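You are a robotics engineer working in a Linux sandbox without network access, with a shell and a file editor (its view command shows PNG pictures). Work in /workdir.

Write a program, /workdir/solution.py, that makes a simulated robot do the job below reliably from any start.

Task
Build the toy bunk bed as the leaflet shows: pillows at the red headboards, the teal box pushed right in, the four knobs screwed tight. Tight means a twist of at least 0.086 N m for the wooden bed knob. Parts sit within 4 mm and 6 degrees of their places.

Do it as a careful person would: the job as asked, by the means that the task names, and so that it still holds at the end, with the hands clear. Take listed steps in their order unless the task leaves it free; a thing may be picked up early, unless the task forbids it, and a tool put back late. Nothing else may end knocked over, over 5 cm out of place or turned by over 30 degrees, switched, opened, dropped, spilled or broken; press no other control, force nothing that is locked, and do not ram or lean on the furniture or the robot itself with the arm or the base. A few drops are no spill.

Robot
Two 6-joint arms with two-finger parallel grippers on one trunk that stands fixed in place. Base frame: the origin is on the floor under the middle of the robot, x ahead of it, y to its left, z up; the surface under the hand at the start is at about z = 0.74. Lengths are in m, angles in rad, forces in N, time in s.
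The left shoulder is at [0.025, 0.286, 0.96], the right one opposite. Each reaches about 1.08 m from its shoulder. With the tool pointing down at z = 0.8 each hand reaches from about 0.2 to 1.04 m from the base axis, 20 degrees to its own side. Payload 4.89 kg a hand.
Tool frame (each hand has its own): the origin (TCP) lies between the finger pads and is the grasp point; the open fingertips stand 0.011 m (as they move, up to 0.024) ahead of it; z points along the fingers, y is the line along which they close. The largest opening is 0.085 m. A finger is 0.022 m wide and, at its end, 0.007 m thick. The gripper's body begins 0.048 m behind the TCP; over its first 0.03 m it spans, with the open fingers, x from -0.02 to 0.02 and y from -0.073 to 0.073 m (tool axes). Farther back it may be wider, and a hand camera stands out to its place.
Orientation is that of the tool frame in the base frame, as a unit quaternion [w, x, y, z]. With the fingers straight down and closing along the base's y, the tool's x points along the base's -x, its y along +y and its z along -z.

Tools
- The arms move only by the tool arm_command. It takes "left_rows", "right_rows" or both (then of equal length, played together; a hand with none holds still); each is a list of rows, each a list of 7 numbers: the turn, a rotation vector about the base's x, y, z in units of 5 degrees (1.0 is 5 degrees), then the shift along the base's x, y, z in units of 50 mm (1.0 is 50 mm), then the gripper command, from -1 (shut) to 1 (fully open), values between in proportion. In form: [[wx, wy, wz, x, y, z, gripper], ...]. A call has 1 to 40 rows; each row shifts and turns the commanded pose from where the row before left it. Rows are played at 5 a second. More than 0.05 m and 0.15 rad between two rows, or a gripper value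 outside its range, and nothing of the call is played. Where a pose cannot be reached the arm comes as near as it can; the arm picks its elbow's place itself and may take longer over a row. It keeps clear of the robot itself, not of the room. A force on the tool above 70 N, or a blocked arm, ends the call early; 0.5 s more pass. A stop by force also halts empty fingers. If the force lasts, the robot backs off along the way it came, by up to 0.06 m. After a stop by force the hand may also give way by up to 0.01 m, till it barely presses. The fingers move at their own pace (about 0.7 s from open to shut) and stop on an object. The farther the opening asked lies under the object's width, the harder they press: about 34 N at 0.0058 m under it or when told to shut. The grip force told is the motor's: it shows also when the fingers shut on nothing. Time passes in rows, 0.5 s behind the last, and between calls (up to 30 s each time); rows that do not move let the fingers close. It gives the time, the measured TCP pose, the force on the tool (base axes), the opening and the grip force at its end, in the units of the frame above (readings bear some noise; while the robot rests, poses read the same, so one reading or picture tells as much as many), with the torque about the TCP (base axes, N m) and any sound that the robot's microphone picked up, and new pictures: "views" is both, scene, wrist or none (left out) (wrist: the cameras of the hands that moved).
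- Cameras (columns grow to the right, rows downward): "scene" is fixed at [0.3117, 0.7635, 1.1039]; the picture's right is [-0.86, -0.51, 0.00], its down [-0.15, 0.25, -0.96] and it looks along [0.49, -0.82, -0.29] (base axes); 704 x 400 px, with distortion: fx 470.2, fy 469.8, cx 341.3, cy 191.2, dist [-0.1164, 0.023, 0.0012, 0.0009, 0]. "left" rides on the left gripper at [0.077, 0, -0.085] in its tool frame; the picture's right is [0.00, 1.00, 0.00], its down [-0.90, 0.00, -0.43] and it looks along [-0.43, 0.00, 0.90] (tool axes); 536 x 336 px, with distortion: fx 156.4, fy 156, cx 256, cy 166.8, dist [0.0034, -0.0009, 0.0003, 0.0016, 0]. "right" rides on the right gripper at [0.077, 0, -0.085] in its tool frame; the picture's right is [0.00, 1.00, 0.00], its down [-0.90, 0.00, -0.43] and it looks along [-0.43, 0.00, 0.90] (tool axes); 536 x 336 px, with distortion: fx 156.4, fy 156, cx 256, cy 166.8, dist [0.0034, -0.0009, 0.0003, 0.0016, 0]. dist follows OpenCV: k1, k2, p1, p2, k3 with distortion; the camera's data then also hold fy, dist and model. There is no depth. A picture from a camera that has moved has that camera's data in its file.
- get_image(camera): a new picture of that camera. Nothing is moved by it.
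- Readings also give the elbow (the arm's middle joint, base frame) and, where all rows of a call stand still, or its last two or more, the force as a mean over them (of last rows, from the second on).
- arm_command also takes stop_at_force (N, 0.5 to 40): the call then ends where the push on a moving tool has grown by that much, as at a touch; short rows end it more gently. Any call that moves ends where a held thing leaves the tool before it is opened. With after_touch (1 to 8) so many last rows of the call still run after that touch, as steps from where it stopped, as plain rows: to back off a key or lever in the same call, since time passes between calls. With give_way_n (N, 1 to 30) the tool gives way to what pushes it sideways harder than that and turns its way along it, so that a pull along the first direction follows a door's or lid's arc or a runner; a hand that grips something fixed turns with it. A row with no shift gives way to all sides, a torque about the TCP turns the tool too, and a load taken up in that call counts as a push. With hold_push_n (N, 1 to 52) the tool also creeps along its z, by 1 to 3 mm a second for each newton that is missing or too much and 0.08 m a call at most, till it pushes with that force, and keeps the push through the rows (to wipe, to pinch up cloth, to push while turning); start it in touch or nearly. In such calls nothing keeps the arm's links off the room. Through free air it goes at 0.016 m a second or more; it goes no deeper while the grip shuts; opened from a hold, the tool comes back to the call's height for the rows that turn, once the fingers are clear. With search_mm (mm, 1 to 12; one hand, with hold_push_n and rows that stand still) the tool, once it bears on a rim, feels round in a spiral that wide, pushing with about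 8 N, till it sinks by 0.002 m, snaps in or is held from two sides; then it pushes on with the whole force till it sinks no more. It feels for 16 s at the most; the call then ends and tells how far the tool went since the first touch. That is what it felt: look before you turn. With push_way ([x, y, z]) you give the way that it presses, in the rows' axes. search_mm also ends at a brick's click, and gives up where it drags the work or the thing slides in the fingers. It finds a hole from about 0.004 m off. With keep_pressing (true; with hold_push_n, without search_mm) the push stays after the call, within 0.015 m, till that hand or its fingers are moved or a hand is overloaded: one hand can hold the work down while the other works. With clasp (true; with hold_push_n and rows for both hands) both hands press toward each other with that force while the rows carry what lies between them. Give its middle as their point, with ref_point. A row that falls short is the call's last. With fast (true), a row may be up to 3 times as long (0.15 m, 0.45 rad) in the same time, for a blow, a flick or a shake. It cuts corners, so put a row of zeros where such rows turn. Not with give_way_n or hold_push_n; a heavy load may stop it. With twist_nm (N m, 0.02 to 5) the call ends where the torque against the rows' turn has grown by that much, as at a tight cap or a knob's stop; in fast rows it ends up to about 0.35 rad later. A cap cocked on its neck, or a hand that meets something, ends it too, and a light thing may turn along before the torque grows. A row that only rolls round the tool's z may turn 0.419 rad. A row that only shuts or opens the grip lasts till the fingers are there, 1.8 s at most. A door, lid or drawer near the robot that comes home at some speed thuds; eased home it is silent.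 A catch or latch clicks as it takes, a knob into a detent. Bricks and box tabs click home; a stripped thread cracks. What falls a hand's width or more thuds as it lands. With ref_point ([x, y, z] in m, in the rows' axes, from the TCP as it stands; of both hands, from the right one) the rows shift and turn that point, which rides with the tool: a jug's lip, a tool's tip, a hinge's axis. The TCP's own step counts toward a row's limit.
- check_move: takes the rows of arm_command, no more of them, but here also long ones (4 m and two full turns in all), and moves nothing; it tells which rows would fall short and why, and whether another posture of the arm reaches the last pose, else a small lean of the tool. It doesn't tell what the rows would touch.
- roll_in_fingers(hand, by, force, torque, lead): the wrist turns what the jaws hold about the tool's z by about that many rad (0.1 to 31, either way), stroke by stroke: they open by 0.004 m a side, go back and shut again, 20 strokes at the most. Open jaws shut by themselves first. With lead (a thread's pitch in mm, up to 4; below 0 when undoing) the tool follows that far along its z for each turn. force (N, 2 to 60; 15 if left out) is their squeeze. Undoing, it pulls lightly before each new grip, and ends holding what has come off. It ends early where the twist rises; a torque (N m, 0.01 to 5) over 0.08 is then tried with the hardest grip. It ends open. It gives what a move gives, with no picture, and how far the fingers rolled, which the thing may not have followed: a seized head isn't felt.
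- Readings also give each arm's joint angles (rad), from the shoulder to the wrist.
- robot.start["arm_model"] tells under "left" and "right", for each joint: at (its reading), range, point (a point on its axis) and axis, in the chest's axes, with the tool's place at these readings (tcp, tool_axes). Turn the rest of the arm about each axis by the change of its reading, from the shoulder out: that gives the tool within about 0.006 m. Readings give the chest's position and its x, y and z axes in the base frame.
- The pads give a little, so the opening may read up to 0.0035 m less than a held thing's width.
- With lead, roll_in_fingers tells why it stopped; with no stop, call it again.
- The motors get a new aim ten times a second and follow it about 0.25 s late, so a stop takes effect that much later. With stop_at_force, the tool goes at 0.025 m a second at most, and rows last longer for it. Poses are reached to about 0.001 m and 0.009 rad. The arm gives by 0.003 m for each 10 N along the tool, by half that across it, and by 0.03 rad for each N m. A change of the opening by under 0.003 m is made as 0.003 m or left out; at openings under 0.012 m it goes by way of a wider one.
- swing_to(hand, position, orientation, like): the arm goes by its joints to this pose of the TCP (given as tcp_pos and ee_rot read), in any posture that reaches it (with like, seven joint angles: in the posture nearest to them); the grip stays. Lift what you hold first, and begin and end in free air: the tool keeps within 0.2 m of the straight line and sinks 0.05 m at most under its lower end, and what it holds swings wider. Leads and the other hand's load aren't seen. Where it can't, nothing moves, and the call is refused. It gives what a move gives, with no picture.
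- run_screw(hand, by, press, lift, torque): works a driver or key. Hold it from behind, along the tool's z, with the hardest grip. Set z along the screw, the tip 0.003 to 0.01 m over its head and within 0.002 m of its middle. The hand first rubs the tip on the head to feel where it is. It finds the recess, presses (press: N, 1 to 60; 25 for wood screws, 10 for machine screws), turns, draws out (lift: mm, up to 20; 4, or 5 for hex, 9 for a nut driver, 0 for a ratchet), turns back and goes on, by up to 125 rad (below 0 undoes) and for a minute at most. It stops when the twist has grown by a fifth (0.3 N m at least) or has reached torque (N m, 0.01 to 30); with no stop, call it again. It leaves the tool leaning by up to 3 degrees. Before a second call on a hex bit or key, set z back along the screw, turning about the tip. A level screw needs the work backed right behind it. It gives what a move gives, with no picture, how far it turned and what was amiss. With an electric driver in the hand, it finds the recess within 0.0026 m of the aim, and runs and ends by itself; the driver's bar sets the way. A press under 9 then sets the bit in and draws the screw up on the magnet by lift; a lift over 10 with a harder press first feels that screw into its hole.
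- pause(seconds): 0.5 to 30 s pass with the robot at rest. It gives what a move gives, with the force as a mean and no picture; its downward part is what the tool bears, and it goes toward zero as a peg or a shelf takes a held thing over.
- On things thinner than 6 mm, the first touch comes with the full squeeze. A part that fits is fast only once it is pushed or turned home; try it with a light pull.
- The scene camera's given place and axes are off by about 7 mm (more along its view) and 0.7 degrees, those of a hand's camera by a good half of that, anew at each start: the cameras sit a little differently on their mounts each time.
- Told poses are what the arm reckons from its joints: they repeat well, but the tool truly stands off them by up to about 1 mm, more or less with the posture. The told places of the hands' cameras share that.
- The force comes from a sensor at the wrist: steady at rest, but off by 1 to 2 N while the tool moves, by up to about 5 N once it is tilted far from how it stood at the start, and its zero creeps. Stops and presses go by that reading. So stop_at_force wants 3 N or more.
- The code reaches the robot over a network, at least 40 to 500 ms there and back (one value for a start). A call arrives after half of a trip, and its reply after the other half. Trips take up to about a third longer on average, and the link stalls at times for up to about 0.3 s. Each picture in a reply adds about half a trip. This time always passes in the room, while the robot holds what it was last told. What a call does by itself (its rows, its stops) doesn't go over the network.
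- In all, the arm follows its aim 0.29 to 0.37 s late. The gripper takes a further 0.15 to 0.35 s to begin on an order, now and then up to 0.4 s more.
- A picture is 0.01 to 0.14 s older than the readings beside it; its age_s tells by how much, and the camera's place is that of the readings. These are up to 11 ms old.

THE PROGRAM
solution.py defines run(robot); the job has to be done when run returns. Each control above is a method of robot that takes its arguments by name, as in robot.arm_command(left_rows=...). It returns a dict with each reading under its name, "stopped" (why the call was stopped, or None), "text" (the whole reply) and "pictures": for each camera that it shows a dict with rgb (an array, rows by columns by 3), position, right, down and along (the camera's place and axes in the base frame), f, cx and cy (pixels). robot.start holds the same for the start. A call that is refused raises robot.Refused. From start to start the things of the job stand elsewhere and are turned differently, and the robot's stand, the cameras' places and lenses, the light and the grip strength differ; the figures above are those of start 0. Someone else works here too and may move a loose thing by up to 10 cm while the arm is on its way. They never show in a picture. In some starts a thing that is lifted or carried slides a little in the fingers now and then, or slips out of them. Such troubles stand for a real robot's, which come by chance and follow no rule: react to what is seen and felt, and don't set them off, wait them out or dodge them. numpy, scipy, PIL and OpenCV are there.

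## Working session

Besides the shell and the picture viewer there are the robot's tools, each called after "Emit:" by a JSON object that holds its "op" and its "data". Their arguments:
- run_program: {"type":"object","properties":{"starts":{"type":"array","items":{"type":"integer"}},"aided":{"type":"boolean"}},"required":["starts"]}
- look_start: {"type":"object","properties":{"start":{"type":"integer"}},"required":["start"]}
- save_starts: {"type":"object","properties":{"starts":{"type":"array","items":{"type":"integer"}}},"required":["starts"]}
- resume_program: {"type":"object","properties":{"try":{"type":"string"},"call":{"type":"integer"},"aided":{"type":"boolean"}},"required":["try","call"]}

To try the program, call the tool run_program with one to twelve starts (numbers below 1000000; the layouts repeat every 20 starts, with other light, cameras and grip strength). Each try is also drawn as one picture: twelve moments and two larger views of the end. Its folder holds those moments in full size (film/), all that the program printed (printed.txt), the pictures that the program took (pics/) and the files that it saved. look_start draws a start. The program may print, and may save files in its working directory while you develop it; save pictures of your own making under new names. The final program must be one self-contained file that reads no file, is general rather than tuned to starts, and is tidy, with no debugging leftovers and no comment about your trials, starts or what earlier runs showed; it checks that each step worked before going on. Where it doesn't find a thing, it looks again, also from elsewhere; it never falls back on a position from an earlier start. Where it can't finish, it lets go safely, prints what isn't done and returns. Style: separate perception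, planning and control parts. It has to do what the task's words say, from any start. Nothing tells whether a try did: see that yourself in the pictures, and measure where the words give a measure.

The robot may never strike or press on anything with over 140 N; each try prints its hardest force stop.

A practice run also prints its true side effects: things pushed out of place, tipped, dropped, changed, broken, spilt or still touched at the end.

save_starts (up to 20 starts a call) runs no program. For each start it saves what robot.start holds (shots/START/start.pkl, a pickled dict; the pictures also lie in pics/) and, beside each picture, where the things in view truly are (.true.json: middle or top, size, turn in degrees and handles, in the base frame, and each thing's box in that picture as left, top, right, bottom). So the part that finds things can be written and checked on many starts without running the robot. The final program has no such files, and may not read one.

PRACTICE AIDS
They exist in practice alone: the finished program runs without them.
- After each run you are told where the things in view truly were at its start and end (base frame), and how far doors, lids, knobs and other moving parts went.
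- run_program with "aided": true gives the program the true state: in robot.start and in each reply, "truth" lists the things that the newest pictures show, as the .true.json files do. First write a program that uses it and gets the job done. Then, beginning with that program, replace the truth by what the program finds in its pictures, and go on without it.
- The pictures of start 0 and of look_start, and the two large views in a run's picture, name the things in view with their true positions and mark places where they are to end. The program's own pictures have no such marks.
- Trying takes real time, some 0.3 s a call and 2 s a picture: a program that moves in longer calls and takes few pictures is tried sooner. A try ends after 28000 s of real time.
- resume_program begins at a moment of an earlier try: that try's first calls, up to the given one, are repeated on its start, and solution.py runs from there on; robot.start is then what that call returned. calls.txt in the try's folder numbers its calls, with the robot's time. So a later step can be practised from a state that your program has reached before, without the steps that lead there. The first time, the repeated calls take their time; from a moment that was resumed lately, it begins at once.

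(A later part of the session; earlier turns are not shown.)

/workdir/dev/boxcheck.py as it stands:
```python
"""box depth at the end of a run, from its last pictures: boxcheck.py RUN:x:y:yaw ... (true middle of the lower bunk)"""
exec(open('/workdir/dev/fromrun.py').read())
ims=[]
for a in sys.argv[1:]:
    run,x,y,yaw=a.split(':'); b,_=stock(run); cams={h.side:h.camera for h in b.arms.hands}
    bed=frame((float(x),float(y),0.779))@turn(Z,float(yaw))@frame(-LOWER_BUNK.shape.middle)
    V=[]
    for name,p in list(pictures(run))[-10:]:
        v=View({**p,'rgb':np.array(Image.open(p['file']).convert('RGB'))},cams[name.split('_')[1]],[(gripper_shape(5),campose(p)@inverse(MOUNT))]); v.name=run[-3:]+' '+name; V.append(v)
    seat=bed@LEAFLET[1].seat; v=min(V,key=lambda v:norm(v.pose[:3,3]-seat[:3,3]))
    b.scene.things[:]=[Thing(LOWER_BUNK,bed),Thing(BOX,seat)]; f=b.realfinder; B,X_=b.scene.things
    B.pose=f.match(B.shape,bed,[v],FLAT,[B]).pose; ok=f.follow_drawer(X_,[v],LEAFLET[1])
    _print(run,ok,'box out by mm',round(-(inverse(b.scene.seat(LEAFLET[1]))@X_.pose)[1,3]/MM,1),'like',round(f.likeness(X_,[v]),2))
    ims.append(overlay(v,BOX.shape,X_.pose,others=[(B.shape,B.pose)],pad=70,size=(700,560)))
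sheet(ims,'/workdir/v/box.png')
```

View /workdir/v/box.png

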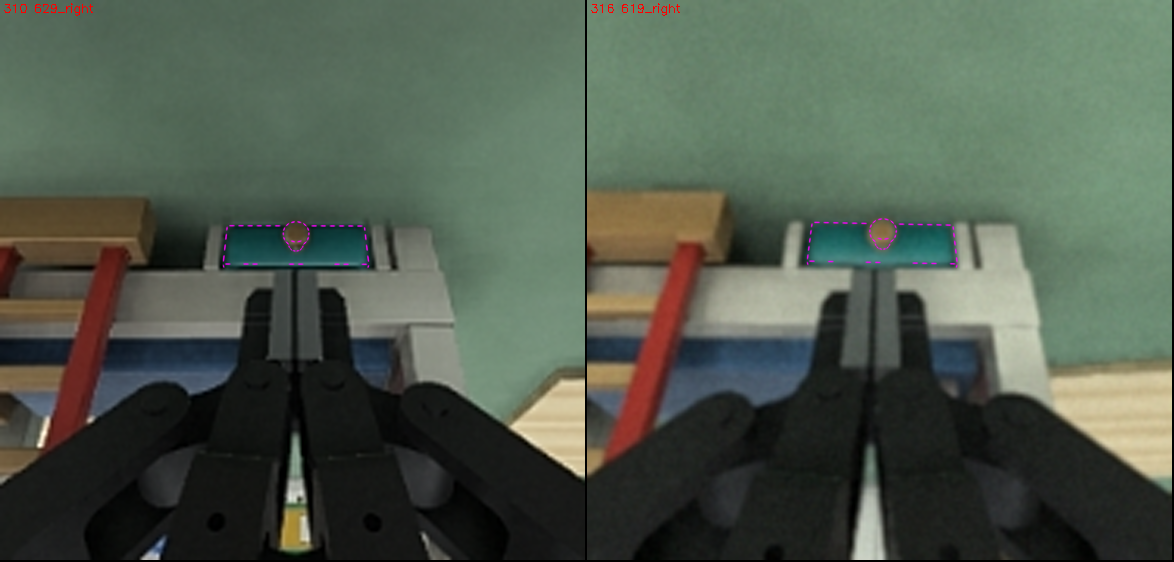

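View /workdir/runs/036_start312/film.png

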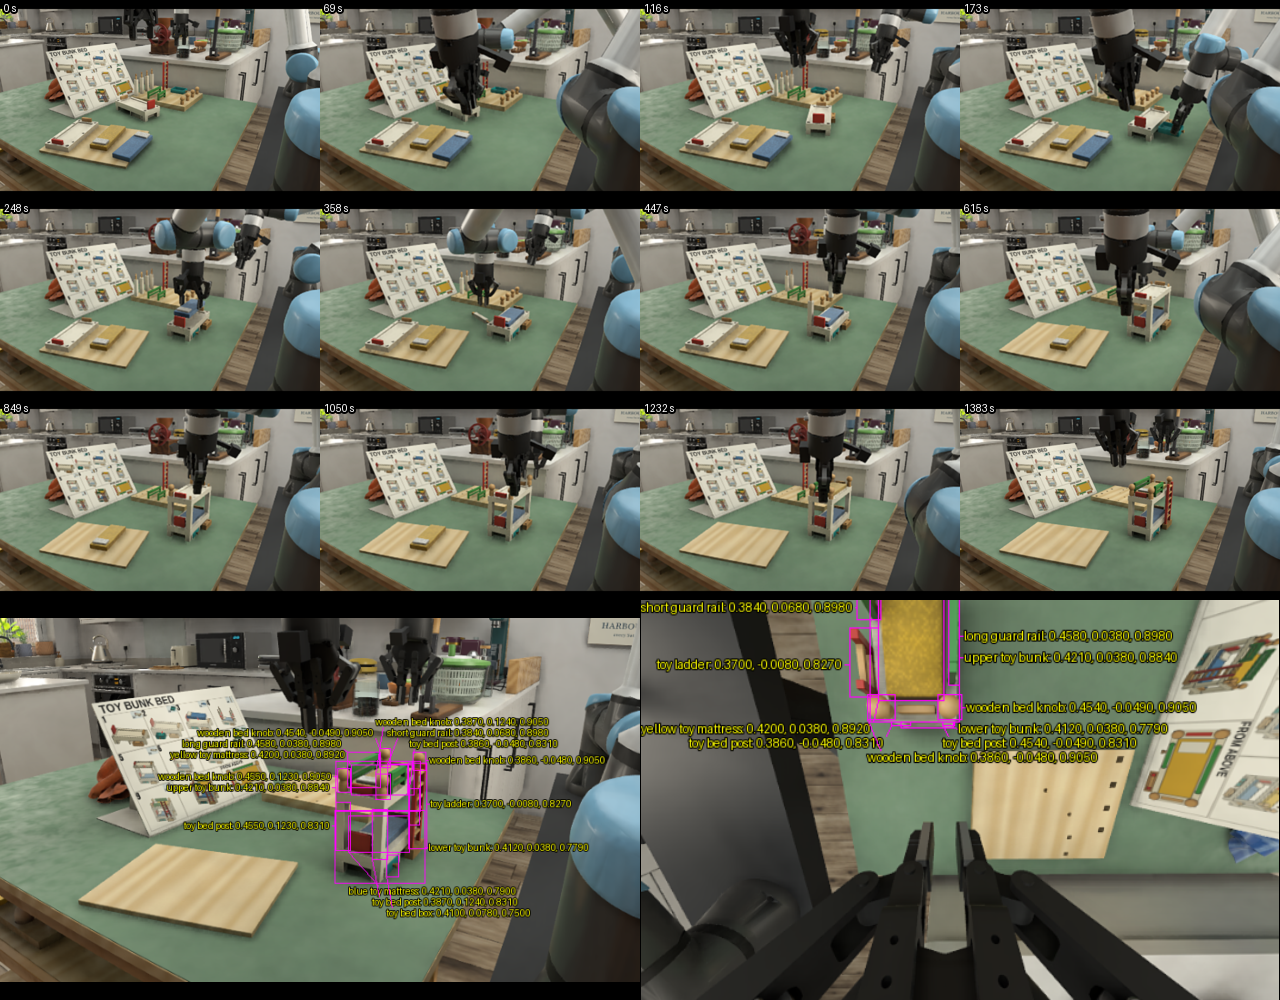

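Emit:
{"op": "run_program", "data": {"starts": [320,321,322,323,324,325,326,327,328,329]}}

```text
start 320: the program ran to its end; ended at 1300 s after 594 calls; force stops 0; side effects: none; picture: runs/037_start320/film.png
truly, at the start (base frame, m): lower toy bunk middle [0.822, 0.069, 0.779], turned -175.0 degrees; upper toy bunk middle [0.888, 0.291, 0.765], turned -86.0 degrees; blue toy mattress middle [0.665, 0.322, 0.76], turned -90.0 degrees; yellow toy mattress middle [0.787, 0.285, 0.76], turned -86.0 degrees; toy bed post middle [0.935, -0.095, 0.81], turned -99.0 degrees; toy bed post middle [0.927, -0.143, 0.81], turned -99.0 degrees; toy bed post middle [0.92, -0.19, 0.81], turned -99.0 degrees; toy bed post middle [0.912, -0.237, 0.81], turned -99.0 degrees; long guard rail middle [0.855, -0.136, 0.775], turned -99.0 degrees; short guard rail middle [0.805, -0.103, 0.775], turned -99.0 degrees; toy ladder middle [0.845, -0.264, 0.83], turned -99.0 degrees; toy bed box middle [0.754, -0.237, 0.773], turned -99.0 degrees; wooden bed knob middle [0.692, -0.065, 0.782], turned -99.0 degrees; wooden bed knob middle [0.683, -0.124, 0.782], turned -99.0 degrees; wooden bed knob middle [0.674, -0.183, 0.782], turned -99.0 degrees; wooden bed knob middle [0.664, -0.243, 0.782], turned -99.0 degrees
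truly, at the end (base frame, m): lower toy bunk middle [0.554, 0.028, 0.779], turned -92.0 degrees; upper toy bunk middle [0.563, 0.028, 0.884], turned -92.0 degrees; blue toy mattress middle [0.563, 0.028, 0.79], turned -91.0 degrees; yellow toy mattress middle [0.563, 0.027, 0.892], turned -92.0 degrees; toy bed post middle [0.6, 0.113, 0.831], turned -4.0 degrees; toy bed post middle [0.594, -0.059, 0.831], turned 176.0 degrees; toy bed post middle [0.532, 0.114, 0.831], turned 176.0 degrees; toy bed post middle [0.526, -0.057, 0.831], turned -95.0 degrees; long guard rail middle [0.6, 0.027, 0.898], turned 88.0 degrees; short guard rail middle [0.527, 0.059, 0.898], turned -92.0 degrees; toy ladder middle [0.511, -0.017, 0.827], turned -92.0 degrees; toy bed box middle [0.552, 0.068, 0.75], turned -91.0 degrees; wooden bed knob middle [0.6, 0.113, 0.905], turned 8.0 degrees; wooden bed knob middle [0.594, -0.059, 0.905], turned 6.0 degrees; wooden bed knob middle [0.532, 0.114, 0.905], turned 29.0 degrees; wooden bed knob middle [0.526, -0.057, 0.905], turned 9.0 degrees
lower bunk: done
teal box: done
blue mattress: done
back head post: done
back foot post: done
front head post: done
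front foot post: done
upper bunk: done
back head knob: done
back foot knob: done
front head knob: done
front foot knob: done
yellow mattress: done
long rail: done
short rail: done
ladder: done
The bunk bed is built.

start 321: the program ran to its end; ended at 1175 s after 591 calls; force stops 0; side effects: none; picture: runs/037_start321/film.png
truly, at the start (base frame, m): lower toy bunk middle [0.702, 0.007, 0.779], turned -72.0 degrees; upper toy bunk middle [0.735, 0.248, 0.765], turned -89.0 degrees; blue toy mattress middle [0.515, 0.146, 0.76], turned 103.0 degrees; yellow toy mattress middle [0.634, 0.246, 0.76], turned -89.0 degrees; toy bed post middle [0.777, -0.161, 0.81], turned -94.0 degrees; toy bed post middle [0.773, -0.209, 0.81], turned -94.0 degrees; toy bed post middle [0.769, -0.257, 0.81], turned -94.0 degrees; toy bed post middle [0.766, -0.305, 0.81], turned -94.0 degrees; long guard rail middle [0.701, -0.209, 0.775], turned -94.0 degrees; short guard rail middle [0.648, -0.179, 0.775], turned -94.0 degrees; toy ladder middle [0.701, -0.337, 0.83], turned -94.0 degrees; toy bed box middle [0.608, -0.317, 0.773], turned -94.0 degrees; wooden bed knob middle [0.533, -0.15, 0.782], turned -94.0 degrees; wooden bed knob middle [0.528, -0.21, 0.782], turned -94.0 degrees; wooden bed knob middle [0.524, -0.27, 0.782], turned -94.0 degrees; wooden bed knob middle [0.519, -0.33, 0.782], turned -94.0 degrees
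truly, at the end (base frame, m): lower toy bunk middle [0.401, -0.063, 0.779], turned -90.0 degrees; upper toy bunk middle [0.41, -0.063, 0.884], turned -90.0 degrees; blue toy mattress middle [0.41, -0.063, 0.79], turned -90.0 degrees; yellow toy mattress middle [0.41, -0.062, 0.892], turned -90.0 degrees; toy bed post middle [0.444, 0.023, 0.831], turned 177.0 degrees; toy bed post middle [0.443, -0.149, 0.831], turned 177.0 degrees; toy bed post middle [0.376, 0.024, 0.831], turned 177.0 degrees; toy bed post middle [0.375, -0.148, 0.831], turned -93.0 degrees; long guard rail middle [0.447, -0.063, 0.898], turned 89.0 degrees; short guard rail middle [0.373, -0.033, 0.898], turned -91.0 degrees; toy ladder middle [0.358, -0.109, 0.827], turned 90.0 degrees; toy bed box middle [0.397, -0.022, 0.75], turned -90.0 degrees; wooden bed knob middle [0.444, 0.023, 0.905], turned 33.0 degrees; wooden bed knob middle [0.443, -0.149, 0.905], turned 32.0 degrees; wooden bed knob middle [0.376, 0.024, 0.905], turned 32.0 degrees; wooden bed knob middle [0.375, -0.148, 0.905], turned 10.0 degrees
lower bunk: done
teal box: done
blue mattress: done
back head post: done
back foot post: done
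front head post: done
front foot post: done
upper bunk: done
back head knob: done
back foot knob: done
front head knob: done
front foot knob: done
yellow mattress: done
long rail: done
short rail: done
ladder: done
The bunk bed is built.

start 322: the program ran to its end; ended at 1382 s after 660 calls; force stops 0; side effects: none; picture: runs/037_start322/film.png
truly, at the start (base frame, m): lower toy bunk middle [0.638, 0.042, 0.779], turned -5.0 degrees; upper toy bunk middle [0.693, 0.295, 0.765], turned -90.0 degrees; blue toy mattress middle [0.442, 0.305, 0.759], turned 135.0 degrees; yellow toy mattress middle [0.592, 0.295, 0.76], turned -90.0 degrees; toy bed post middle [0.734, -0.096, 0.81], turned -92.0 degrees; toy bed post middle [0.732, -0.144, 0.81], turned -92.0 degrees; toy bed post middle [0.73, -0.192, 0.81], turned -92.0 degrees; toy bed post middle [0.728, -0.24, 0.81], turned -92.0 degrees; long guard rail middle [0.66, -0.146, 0.775], turned -92.0 degrees; short guard rail middle [0.606, -0.119, 0.775], turned -92.0 degrees; toy ladder middle [0.665, -0.274, 0.83], turned -92.0 degrees; toy bed box middle [0.571, -0.257, 0.773], turned -92.0 degrees; wooden bed knob middle [0.49, -0.094, 0.782], turned -92.0 degrees; wooden bed knob middle [0.488, -0.154, 0.782], turned -92.0 degrees; wooden bed knob middle [0.485, -0.214, 0.782], turned -92.0 degrees; wooden bed knob middle [0.483, -0.274, 0.782], turned -92.0 degrees
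truly, at the end (base frame, m): lower toy bunk middle [0.512, 0.058, 0.779], turned -91.0 degrees; upper toy bunk middle [0.52, 0.058, 0.884], turned -91.0 degrees; blue toy mattress middle [0.52, 0.058, 0.79], turned -91.0 degrees; yellow toy mattress middle [0.521, 0.058, 0.892], turned -91.0 degrees; toy bed post middle [0.556, 0.143, 0.831], turned 176.0 degrees; toy bed post middle [0.553, -0.029, 0.831], turned 176.0 degrees; toy bed post middle [0.488, 0.145, 0.831], turned 176.0 degrees; toy bed post middle [0.485, -0.027, 0.831], turned -94.0 degrees; long guard rail middle [0.557, 0.058, 0.898], turned 89.0 degrees; short guard rail middle [0.483, 0.089, 0.898], turned -91.0 degrees; toy ladder middle [0.468, 0.013, 0.827], turned -91.0 degrees; toy bed box middle [0.51, 0.098, 0.75], turned -91.0 degrees; wooden bed knob middle [0.556, 0.143, 0.905], turned -56.0 degrees; wooden bed knob middle [0.553, -0.029, 0.905], turned 7.0 degrees; wooden bed knob middle [0.488, 0.145, 0.905], turned 31.0 degrees; wooden bed knob middle [0.485, -0.027, 0.905], turned 36.0 degrees
lower bunk: done
teal box: the fingers met something on their way to the teal box; looking again
teal box: done
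blue mattress: done
back head post: done
back foot post: done
front head post: the post slipped out of the fingers; looking again
front head post: done
front foot post: done
upper bunk: done
back head knob: done
back foot knob: done
front head knob: done
front foot knob: done
yellow mattress: done
long rail: done
short rail: done
ladder: done
The bunk bed is built.

start 323: the program ran to its end; ended at 1335 s after 625 calls; force stops 0; side effects: none; picture: runs/037_start323/film.png
truly, at the start (base frame, m): lower toy bunk middle [0.819, 0.048, 0.779], turned 119.0 degrees; upper toy bunk middle [0.84, 0.314, 0.765], turned -85.0 degrees; blue toy mattress middle [0.598, 0.236, 0.759], turned 163.0 degrees; yellow toy mattress middle [0.739, 0.306, 0.76], turned -85.0 degrees; toy bed post middle [0.876, -0.116, 0.81], turned -85.0 degrees; toy bed post middle [0.88, -0.164, 0.81], turned -85.0 degrees; toy bed post middle [0.885, -0.212, 0.81], turned -85.0 degrees; toy bed post middle [0.889, -0.26, 0.81], turned -85.0 degrees; long guard rail middle [0.809, -0.176, 0.775], turned -85.0 degrees; short guard rail middle [0.752, -0.156, 0.775], turned -85.0 degrees; toy ladder middle [0.831, -0.302, 0.83], turned -85.0 degrees; toy bed box middle [0.736, -0.298, 0.773], turned -85.0 degrees; wooden bed knob middle [0.634, -0.147, 0.782], turned -85.0 degrees; wooden bed knob middle [0.639, -0.207, 0.782], turned -85.0 degrees; wooden bed knob middle [0.645, -0.266, 0.782], turned -85.0 degrees; wooden bed knob middle [0.65, -0.326, 0.782], turned -85.0 degrees
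truly, at the end (base frame, m): lower toy bunk middle [0.513, 0.03, 0.779], turned -91.0 degrees; upper toy bunk middle [0.521, 0.029, 0.884], turned -91.0 degrees; blue toy mattress middle [0.521, 0.03, 0.79], turned -91.0 degrees; yellow toy mattress middle [0.521, 0.029, 0.892], turned -91.0 degrees; toy bed post middle [0.557, 0.115, 0.831], turned 176.0 degrees; toy bed post middle [0.553, -0.057, 0.831], turned 176.0 degrees; toy bed post middle [0.489, 0.116, 0.831], turned 176.0 degrees; toy bed post middle [0.485, -0.056, 0.831], turned -94.0 degrees; long guard rail middle [0.558, 0.029, 0.898], turned 89.0 degrees; short guard rail middle [0.485, 0.06, 0.898], turned -91.0 degrees; toy ladder middle [0.469, -0.016, 0.827], turned 89.0 degrees; toy bed box middle [0.511, 0.07, 0.75], turned -91.0 degrees; wooden bed knob middle [0.557, 0.115, 0.905], turned 43.0 degrees; wooden bed knob middle [0.553, -0.057, 0.905], turned 14.0 degrees; wooden bed knob middle [0.489, 0.116, 0.905], turned 43.0 degrees; wooden bed knob middle [0.485, -0.056, 0.905], turned 101.0 degrees
lower bunk: done
teal box: done
blue mattress: done
back head post: done
back foot post: done
front head post: done
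front foot post: done
upper bunk: done
back head knob: done
back foot knob: done
front head knob: done
front foot knob: done
yellow mattress: done
long rail: done
short rail: done
ladder: the ladder slipped out of the fingers; looking again
ladder: done
The bunk bed is built.

start 324: the program ran to its end; ended at 1178 s after 590 calls; force stops 0; side effects: none; picture: runs/037_start324/film.png
truly, at the start (base frame, m): lower toy bunk middle [0.759, 0.041, 0.779], turned -15.0 degrees; upper toy bunk middle [0.781, 0.284, 0.765], turned -85.0 degrees; blue toy mattress middle [0.549, 0.331, 0.76], turned 103.0 degrees; yellow toy mattress middle [0.68, 0.275, 0.76], turned -85.0 degrees; toy bed post middle [0.836, -0.123, 0.81], turned -94.0 degrees; toy bed post middle [0.832, -0.171, 0.81], turned -94.0 degrees; toy bed post middle [0.829, -0.219, 0.81], turned -94.0 degrees; toy bed post middle [0.825, -0.267, 0.81], turned -94.0 degrees; long guard rail middle [0.76, -0.171, 0.775], turned -94.0 degrees; short guard rail middle [0.707, -0.142, 0.775], turned -94.0 degrees; toy ladder middle [0.761, -0.299, 0.83], turned -94.0 degrees; toy bed box middle [0.668, -0.279, 0.773], turned -94.0 degrees; wooden bed knob middle [0.592, -0.114, 0.782], turned -94.0 degrees; wooden bed knob middle [0.588, -0.173, 0.782], turned -94.0 degrees; wooden bed knob middle [0.583, -0.233, 0.782], turned -94.0 degrees; wooden bed knob middle [0.579, -0.293, 0.782], turned -94.0 degrees
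truly, at the end (base frame, m): lower toy bunk middle [0.467, 0.016, 0.779], turned -91.0 degrees; upper toy bunk middle [0.475, 0.016, 0.884], turned -91.0 degrees; blue toy mattress middle [0.475, 0.017, 0.79], turned -91.0 degrees; yellow toy mattress middle [0.475, 0.016, 0.892], turned -91.0 degrees; toy bed post middle [0.511, 0.101, 0.831], turned 176.0 degrees; toy bed post middle [0.508, -0.071, 0.831], turned 176.0 degrees; toy bed post middle [0.443, 0.102, 0.831], turned 176.0 degrees; toy bed post middle [0.44, -0.069, 0.831], turned -94.0 degrees; long guard rail middle [0.512, 0.015, 0.898], turned 89.0 degrees; short guard rail middle [0.439, 0.046, 0.898], turned -91.0 degrees; toy ladder middle [0.423, -0.03, 0.827], turned -91.0 degrees; wooden bed knob middle [0.511, 0.101, 0.905], turned 31.0 degrees; wooden bed knob middle [0.508, -0.071, 0.905], turned 1.0 degrees; wooden bed knob middle [0.443, 0.102, 0.905], turned 36.0 degrees; wooden bed knob middle [0.44, -0.069, 0.905], turned 28.0 degrees; drilled toy board middle [0.707, -0.212, 0.751], turned -94.0 degrees
lower bunk: done
teal box: done
blue mattress: done
back head post: done
back foot post: done
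front head post: done
front foot post: done
upper bunk: done
back head knob: done
back foot knob: done
front head knob: done
front foot knob: done
yellow mattress: done
long rail: done
short rail: done
ladder: done
The bunk bed is built.

start 325: the program ran to its end; ended at 1174 s after 596 calls; force stops 0; side effects: none; picture: runs/037_start325/film.png
truly, at the start (base frame, m): lower toy bunk middle [0.62, 0.158, 0.779], turned -174.0 degrees; upper toy bunk middle [0.683, 0.373, 0.765], turned -90.0 degrees; blue toy mattress middle [0.457, 0.417, 0.76], turned -62.0 degrees; yellow toy mattress middle [0.582, 0.373, 0.76], turned -90.0 degrees; toy bed post middle [0.729, -0.061, 0.81], turned -104.0 degrees; toy bed post middle [0.717, -0.107, 0.81], turned -104.0 degrees; toy bed post middle [0.705, -0.154, 0.81], turned -104.0 degrees; toy bed post middle [0.693, -0.2, 0.81], turned -104.0 degrees; long guard rail middle [0.646, -0.094, 0.775], turned -104.0 degrees; short guard rail middle [0.599, -0.057, 0.775], turned -104.0 degrees; toy ladder middle [0.624, -0.221, 0.83], turned -104.0 degrees; toy bed box middle [0.536, -0.185, 0.773], turned -104.0 degrees; wooden bed knob middle [0.49, -0.009, 0.782], turned -104.0 degrees; wooden bed knob middle [0.475, -0.067, 0.782], turned -104.0 degrees; wooden bed knob middle [0.461, -0.125, 0.782], turned -104.0 degrees; wooden bed knob middle [0.446, -0.183, 0.782], turned -104.0 degrees
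truly, at the end (base frame, m): lower toy bunk middle [0.643, 0.131, 0.779], turned -90.0 degrees; upper toy bunk middle [0.652, 0.132, 0.884], turned -90.0 degrees; blue toy mattress middle [0.651, 0.132, 0.79], turned -90.0 degrees; yellow toy mattress middle [0.652, 0.131, 0.892], turned -90.0 degrees; toy bed post middle [0.686, 0.217, 0.831], turned -92.0 degrees; toy bed post middle [0.685, 0.045, 0.831], turned 177.0 degrees; toy bed post middle [0.618, 0.217, 0.831], turned 177.0 degrees; toy bed post middle [0.617, 0.046, 0.831], turned -93.0 degrees; long guard rail middle [0.689, 0.132, 0.898], turned 90.0 degrees; short guard rail middle [0.615, 0.162, 0.898], turned -90.0 degrees; toy ladder middle [0.6, 0.085, 0.827], turned -90.0 degrees; toy bed box middle [0.639, 0.171, 0.75], turned -90.0 degrees; wooden bed knob middle [0.686, 0.217, 0.905], turned 18.0 degrees; wooden bed knob middle [0.685, 0.045, 0.905], turned -8.0 degrees; wooden bed knob middle [0.618, 0.217, 0.905], turned 20.0 degrees; wooden bed knob middle [0.617, 0.046, 0.905], turned -7.0 degrees
lower bunk: done
teal box: done
blue mattress: done
back head post: done
back foot post: done
front head post: done
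front foot post: done
upper bunk: done
back head knob: done
back foot knob: done
front head knob: done
front foot knob: done
yellow mattress: done
long rail: done
short rail: done
ladder: done
The bunk bed is built.

start 326: the program ran to its end; ended at 1425 s after 627 calls; force stops 0; side effects: none; picture: runs/037_start326/film.png
truly, at the start (base frame, m): lower toy bunk middle [0.728, 0.073, 0.779], turned -166.0 degrees; upper toy bunk middle [0.832, 0.325, 0.765], turned -89.0 degrees; blue toy mattress middle [0.603, 0.383, 0.76], turned -88.0 degrees; yellow toy mattress middle [0.731, 0.323, 0.76], turned -89.0 degrees; toy bed post middle [0.881, -0.077, 0.81], turned -89.0 degrees; toy bed post middle [0.882, -0.125, 0.81], turned -89.0 degrees; toy bed post middle [0.883, -0.173, 0.81], turned -89.0 degrees; toy bed post middle [0.883, -0.221, 0.81], turned -89.0 degrees; long guard rail middle [0.81, -0.13, 0.775], turned -89.0 degrees; short guard rail middle [0.755, -0.106, 0.775], turned -89.0 degrees; toy ladder middle [0.822, -0.258, 0.83], turned -89.0 degrees; toy bed box middle [0.727, -0.246, 0.773], turned -89.0 degrees; wooden bed knob middle [0.637, -0.088, 0.782], turned -89.0 degrees; wooden bed knob middle [0.638, -0.148, 0.782], turned -89.0 degrees; wooden bed knob middle [0.639, -0.208, 0.782], turned -89.0 degrees; wooden bed knob middle [0.64, -0.268, 0.782], turned -89.0 degrees
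truly, at the end (base frame, m): lower toy bunk middle [0.502, 0.029, 0.779], turned -91.0 degrees; upper toy bunk middle [0.51, 0.029, 0.884], turned -91.0 degrees; blue toy mattress middle [0.511, 0.03, 0.79], turned -91.0 degrees; yellow toy mattress middle [0.511, 0.029, 0.892], turned -91.0 degrees; toy bed post middle [0.546, 0.114, 0.831], turned 176.0 degrees; toy bed post middle [0.542, -0.058, 0.831], turned 176.0 degrees; toy bed post middle [0.478, 0.116, 0.831], turned 176.0 degrees; toy bed post middle [0.474, -0.056, 0.831], turned -95.0 degrees; long guard rail middle [0.547, 0.029, 0.898], turned 89.0 degrees; short guard rail middle [0.474, 0.06, 0.898], turned -91.0 degrees; toy ladder middle [0.459, -0.016, 0.827], turned -91.0 degrees; toy bed box middle [0.5, 0.07, 0.75], turned -91.0 degrees; wooden bed knob middle [0.546, 0.114, 0.905], turned 39.0 degrees; wooden bed knob middle [0.542, -0.058, 0.905], turned 9.0 degrees; wooden bed knob middle [0.478, 0.116, 0.905], turned 37.0 degrees; wooden bed knob middle [0.474, -0.056, 0.905], turned 5.0 degrees
lower bunk: done
teal box: done
blue mattress: it doesn't sit in its place (4.3 mm, 1.4 degrees); looking again
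blue mattress: done
back head post: done
back foot post: done
front head post: done
front foot post: done
upper bunk: done
back head knob: done
back foot knob: done
front head knob: done
front foot knob: done
yellow mattress: done
long rail: done
short rail: done
ladder: done
The bunk bed is built.

start 327: the program ran to its end; ended at 1174 s after 593 calls; force stops 0; side effects: none; picture: runs/037_start327/film.png
truly, at the start (base frame, m): lower toy bunk middle [0.562, 0.006, 0.779], turned -30.0 degrees; upper toy bunk middle [0.69, 0.241, 0.765], turned -91.0 degrees; blue toy mattress middle [0.45, 0.294, 0.76], turned -51.0 degrees; yellow toy mattress middle [0.589, 0.242, 0.76], turned -91.0 degrees; toy bed post middle [0.713, -0.144, 0.81], turned -86.0 degrees; toy bed post middle [0.716, -0.192, 0.81], turned -86.0 degrees; toy bed post middle [0.719, -0.24, 0.81], turned -86.0 degrees; toy bed post middle [0.722, -0.287, 0.81], turned -86.0 degrees; long guard rail middle [0.645, -0.201, 0.775], turned -86.0 degrees; short guard rail middle [0.588, -0.18, 0.775], turned -86.0 degrees; toy ladder middle [0.663, -0.328, 0.83], turned -86.0 degrees; toy bed box middle [0.568, -0.321, 0.773], turned -86.0 degrees; wooden bed knob middle [0.47, -0.167, 0.782], turned -86.0 degrees; wooden bed knob middle [0.474, -0.227, 0.782], turned -86.0 degrees; wooden bed knob middle [0.478, -0.287, 0.782], turned -86.0 degrees; wooden bed knob middle [0.481, -0.347, 0.782], turned -86.0 degrees
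truly, at the end (base frame, m): lower toy bunk middle [0.461, 0.001, 0.779], turned -90.0 degrees; upper toy bunk middle [0.47, 0.001, 0.884], turned -90.0 degrees; blue toy mattress middle [0.469, 0.001, 0.79], turned -90.0 degrees; yellow toy mattress middle [0.47, 0.001, 0.892], turned -90.0 degrees; toy bed post middle [0.503, 0.087, 0.831], turned 178.0 degrees; toy bed post middle [0.504, -0.085, 0.831], turned 178.0 degrees; toy bed post middle [0.435, 0.086, 0.831], turned 178.0 degrees; toy bed post middle [0.436, -0.086, 0.831], turned -93.0 degrees; long guard rail middle [0.507, 0.001, 0.898], turned 90.0 degrees; short guard rail middle [0.433, 0.03, 0.898], turned -89.0 degrees; toy ladder middle [0.419, -0.046, 0.827], turned 90.0 degrees; toy bed box middle [0.458, 0.041, 0.75], turned -90.0 degrees; wooden bed knob middle [0.503, 0.087, 0.905], turned 24.0 degrees; wooden bed knob middle [0.504, -0.085, 0.905], turned 22.0 degrees; wooden bed knob middle [0.435, 0.086, 0.905], turned 79.0 degrees; wooden bed knob middle [0.436, -0.086, 0.905], turned 40.0 degrees
lower bunk: done
teal box: done
blue mattress: done
back head post: done
back foot post: done
front head post: done
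front foot post: done
upper bunk: done
back head knob: done
back foot knob: done
front head knob: done
front foot knob: done
yellow mattress: done
long rail: done
short rail: done
ladder: done
The bunk bed is built.

start 328: the program ran to its end; ended at 1341 s after 623 calls; force stops 0; side effects: none; picture: runs/037_start328/film.png
truly, at the start (base frame, m): lower toy bunk middle [0.575, -0.025, 0.779], turned -62.0 degrees; upper toy bunk middle [0.679, 0.27, 0.765], turned -83.0 degrees; blue toy mattress middle [0.444, 0.167, 0.759], turned 150.0 degrees; yellow toy mattress middle [0.579, 0.258, 0.76], turned -83.0 degrees; toy bed post middle [0.712, -0.178, 0.81], turned -87.0 degrees; toy bed post middle [0.714, -0.226, 0.81], turned -87.0 degrees; toy bed post middle [0.717, -0.274, 0.81], turned -87.0 degrees; toy bed post middle [0.719, -0.322, 0.81], turned -87.0 degrees; long guard rail middle [0.643, -0.234, 0.775], turned -87.0 degrees; short guard rail middle [0.586, -0.212, 0.775], turned -87.0 degrees; toy ladder middle [0.659, -0.362, 0.83], turned -87.0 degrees; toy bed box middle [0.564, -0.353, 0.773], turned -87.0 degrees; wooden bed knob middle [0.469, -0.197, 0.782], turned -87.0 degrees; wooden bed knob middle [0.471, -0.257, 0.782], turned -87.0 degrees; wooden bed knob middle [0.474, -0.317, 0.782], turned -87.0 degrees; wooden bed knob middle [0.477, -0.377, 0.782], turned -87.0 degrees
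truly, at the end (base frame, m): lower toy bunk middle [0.642, -0.013, 0.779], turned -91.0 degrees; upper toy bunk middle [0.65, -0.013, 0.884], turned -91.0 degrees; blue toy mattress middle [0.65, -0.012, 0.79], turned -91.0 degrees; yellow toy mattress middle [0.65, -0.012, 0.892], turned -91.0 degrees; toy bed post middle [0.685, 0.072, 0.831], turned 177.0 degrees; toy bed post middle [0.683, -0.1, 0.831], turned 177.0 degrees; toy bed post middle [0.617, 0.073, 0.831], turned -4.0 degrees; toy bed post middle [0.615, -0.099, 0.831], turned -93.0 degrees; long guard rail middle [0.687, -0.013, 0.898], turned 89.0 degrees; short guard rail middle [0.614, 0.017, 0.898], turned -91.0 degrees; toy ladder middle [0.599, -0.058, 0.827], turned 89.0 degrees; toy bed box middle [0.639, 0.028, 0.75], turned -90.0 degrees; wooden bed knob middle [0.685, 0.072, 0.905], turned 8.0 degrees; wooden bed knob middle [0.683, -0.1, 0.905], turned 43.0 degrees; wooden bed knob middle [0.617, 0.073, 0.905], turned 70.0 degrees; wooden bed knob middle [0.615, -0.099, 0.905], turned 99.0 degrees
lower bunk: done
teal box: done
blue mattress: done
back head post: done
back foot post: done
front head post: done
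front foot post: done
upper bunk: the upper bunk slipped out of the fingers; looking again
upper bunk: done
back head knob: done
back foot knob: done
front head knob: done
front foot knob: done
yellow mattress: done
long rail: done
short rail: done
ladder: done
The bunk bed is built.

start 329: the program ran to its end; ended at 1186 s after 590 calls; force stops 0; side effects: none; picture: runs/037_start329/film.png
truly, at the start (base frame, m): lower toy bunk middle [0.611, 0.094, 0.779], turned -173.0 degrees; upper toy bunk middle [0.731, 0.356, 0.765], turned -88.0 degrees; blue toy mattress middle [0.515, 0.303, 0.76], turned 63.0 degrees; yellow toy mattress middle [0.63, 0.353, 0.76], turned -88.0 degrees; toy bed post middle [0.771, -0.047, 0.81], turned -96.0 degrees; toy bed post middle [0.767, -0.095, 0.81], turned -96.0 degrees; toy bed post middle [0.762, -0.142, 0.81], turned -96.0 degrees; toy bed post middle [0.757, -0.19, 0.81], turned -96.0 degrees; long guard rail middle [0.695, -0.092, 0.775], turned -96.0 degrees; short guard rail middle [0.642, -0.062, 0.775], turned -96.0 degrees; toy ladder middle [0.692, -0.221, 0.83], turned -96.0 degrees; toy bed box middle [0.599, -0.198, 0.773], turned -96.0 degrees; wooden bed knob middle [0.528, -0.03, 0.782], turned -96.0 degrees; wooden bed knob middle [0.522, -0.09, 0.782], turned -96.0 degrees; wooden bed knob middle [0.516, -0.15, 0.782], turned -96.0 degrees; wooden bed knob middle [0.51, -0.209, 0.782], turned -96.0 degrees
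truly, at the end (base frame, m): lower toy bunk middle [0.402, 0.088, 0.779], turned -92.0 degrees; upper toy bunk middle [0.411, 0.089, 0.884], turned -92.0 degrees; blue toy mattress middle [0.41, 0.088, 0.79], turned -92.0 degrees; yellow toy mattress middle [0.411, 0.089, 0.892], turned -92.0 degrees; toy bed post middle [0.447, 0.173, 0.831], turned -94.0 degrees; toy bed post middle [0.442, 0.001, 0.831], turned -179.0 degrees; toy bed post middle [0.379, 0.175, 0.831], turned -95.0 degrees; toy bed post middle [0.374, 0.003, 0.831], turned -95.0 degrees; long guard rail middle [0.448, 0.087, 0.898], turned 88.0 degrees; short guard rail middle [0.375, 0.12, 0.898], turned -92.0 degrees; toy ladder middle [0.358, 0.043, 0.827], turned -92.0 degrees; toy bed box middle [0.399, 0.129, 0.75], turned -91.0 degrees; wooden bed knob middle [0.447, 0.173, 0.905], turned 40.0 degrees; wooden bed knob middle [0.442, 0.001, 0.905], turned 11.0 degrees; wooden bed knob middle [0.379, 0.175, 0.905], turned 29.0 degrees; wooden bed knob middle [0.374, 0.003, 0.905], turned 31.0 degrees
lower bunk: done
teal box: done
blue mattress: done
back head post: done
back foot post: done
front head post: done
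front foot post: done
upper bunk: done
back head knob: done
back foot knob: done
front head knob: done
front foot knob: done
yellow mattress: done
long rail: done
short rail: done
ladder: done
The bunk bed is built.
```

```bash
cd /workdir && cmp solution.py dev/final_036.py && echo same && OMP_NUM_THREADS=1 python3 dev/boxcheck.py 037_start324:0.467:0.016:-91; wc -l solution.py
```

```text
same
037_start324 True box out by mm 0.2 like 0.54
2241 solution.py
```

View /workdir/v/box.png

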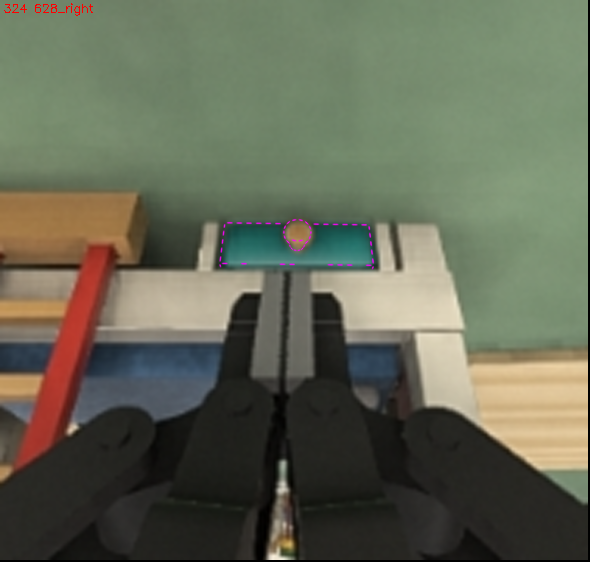

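```bash
cd /workdir && ls; ls -d */037_* */036_* 2>/dev/null | head -30; python3 -m py_compile solution.py && echo compiles; grep -nE "open\(|pickle|imwrite|truth|np\.load|np\.save" solution.py | head
```

```text
dev
pics
runs
shots
solution.py
src
src_ctx5
src_ctx6
start0
v
runs/036_start310
runs/036_start311
runs/036_start312
runs/036_start313
runs/036_start314
runs/036_start315
runs/036_start316
runs/036_start317
runs/036_start318
runs/036_start319
runs/037_start320
runs/037_start321
runs/037_start322
runs/037_start323
runs/037_start324
runs/037_start325
runs/037_start326
runs/037_start327
runs/037_start328
runs/037_start329
compiles
```

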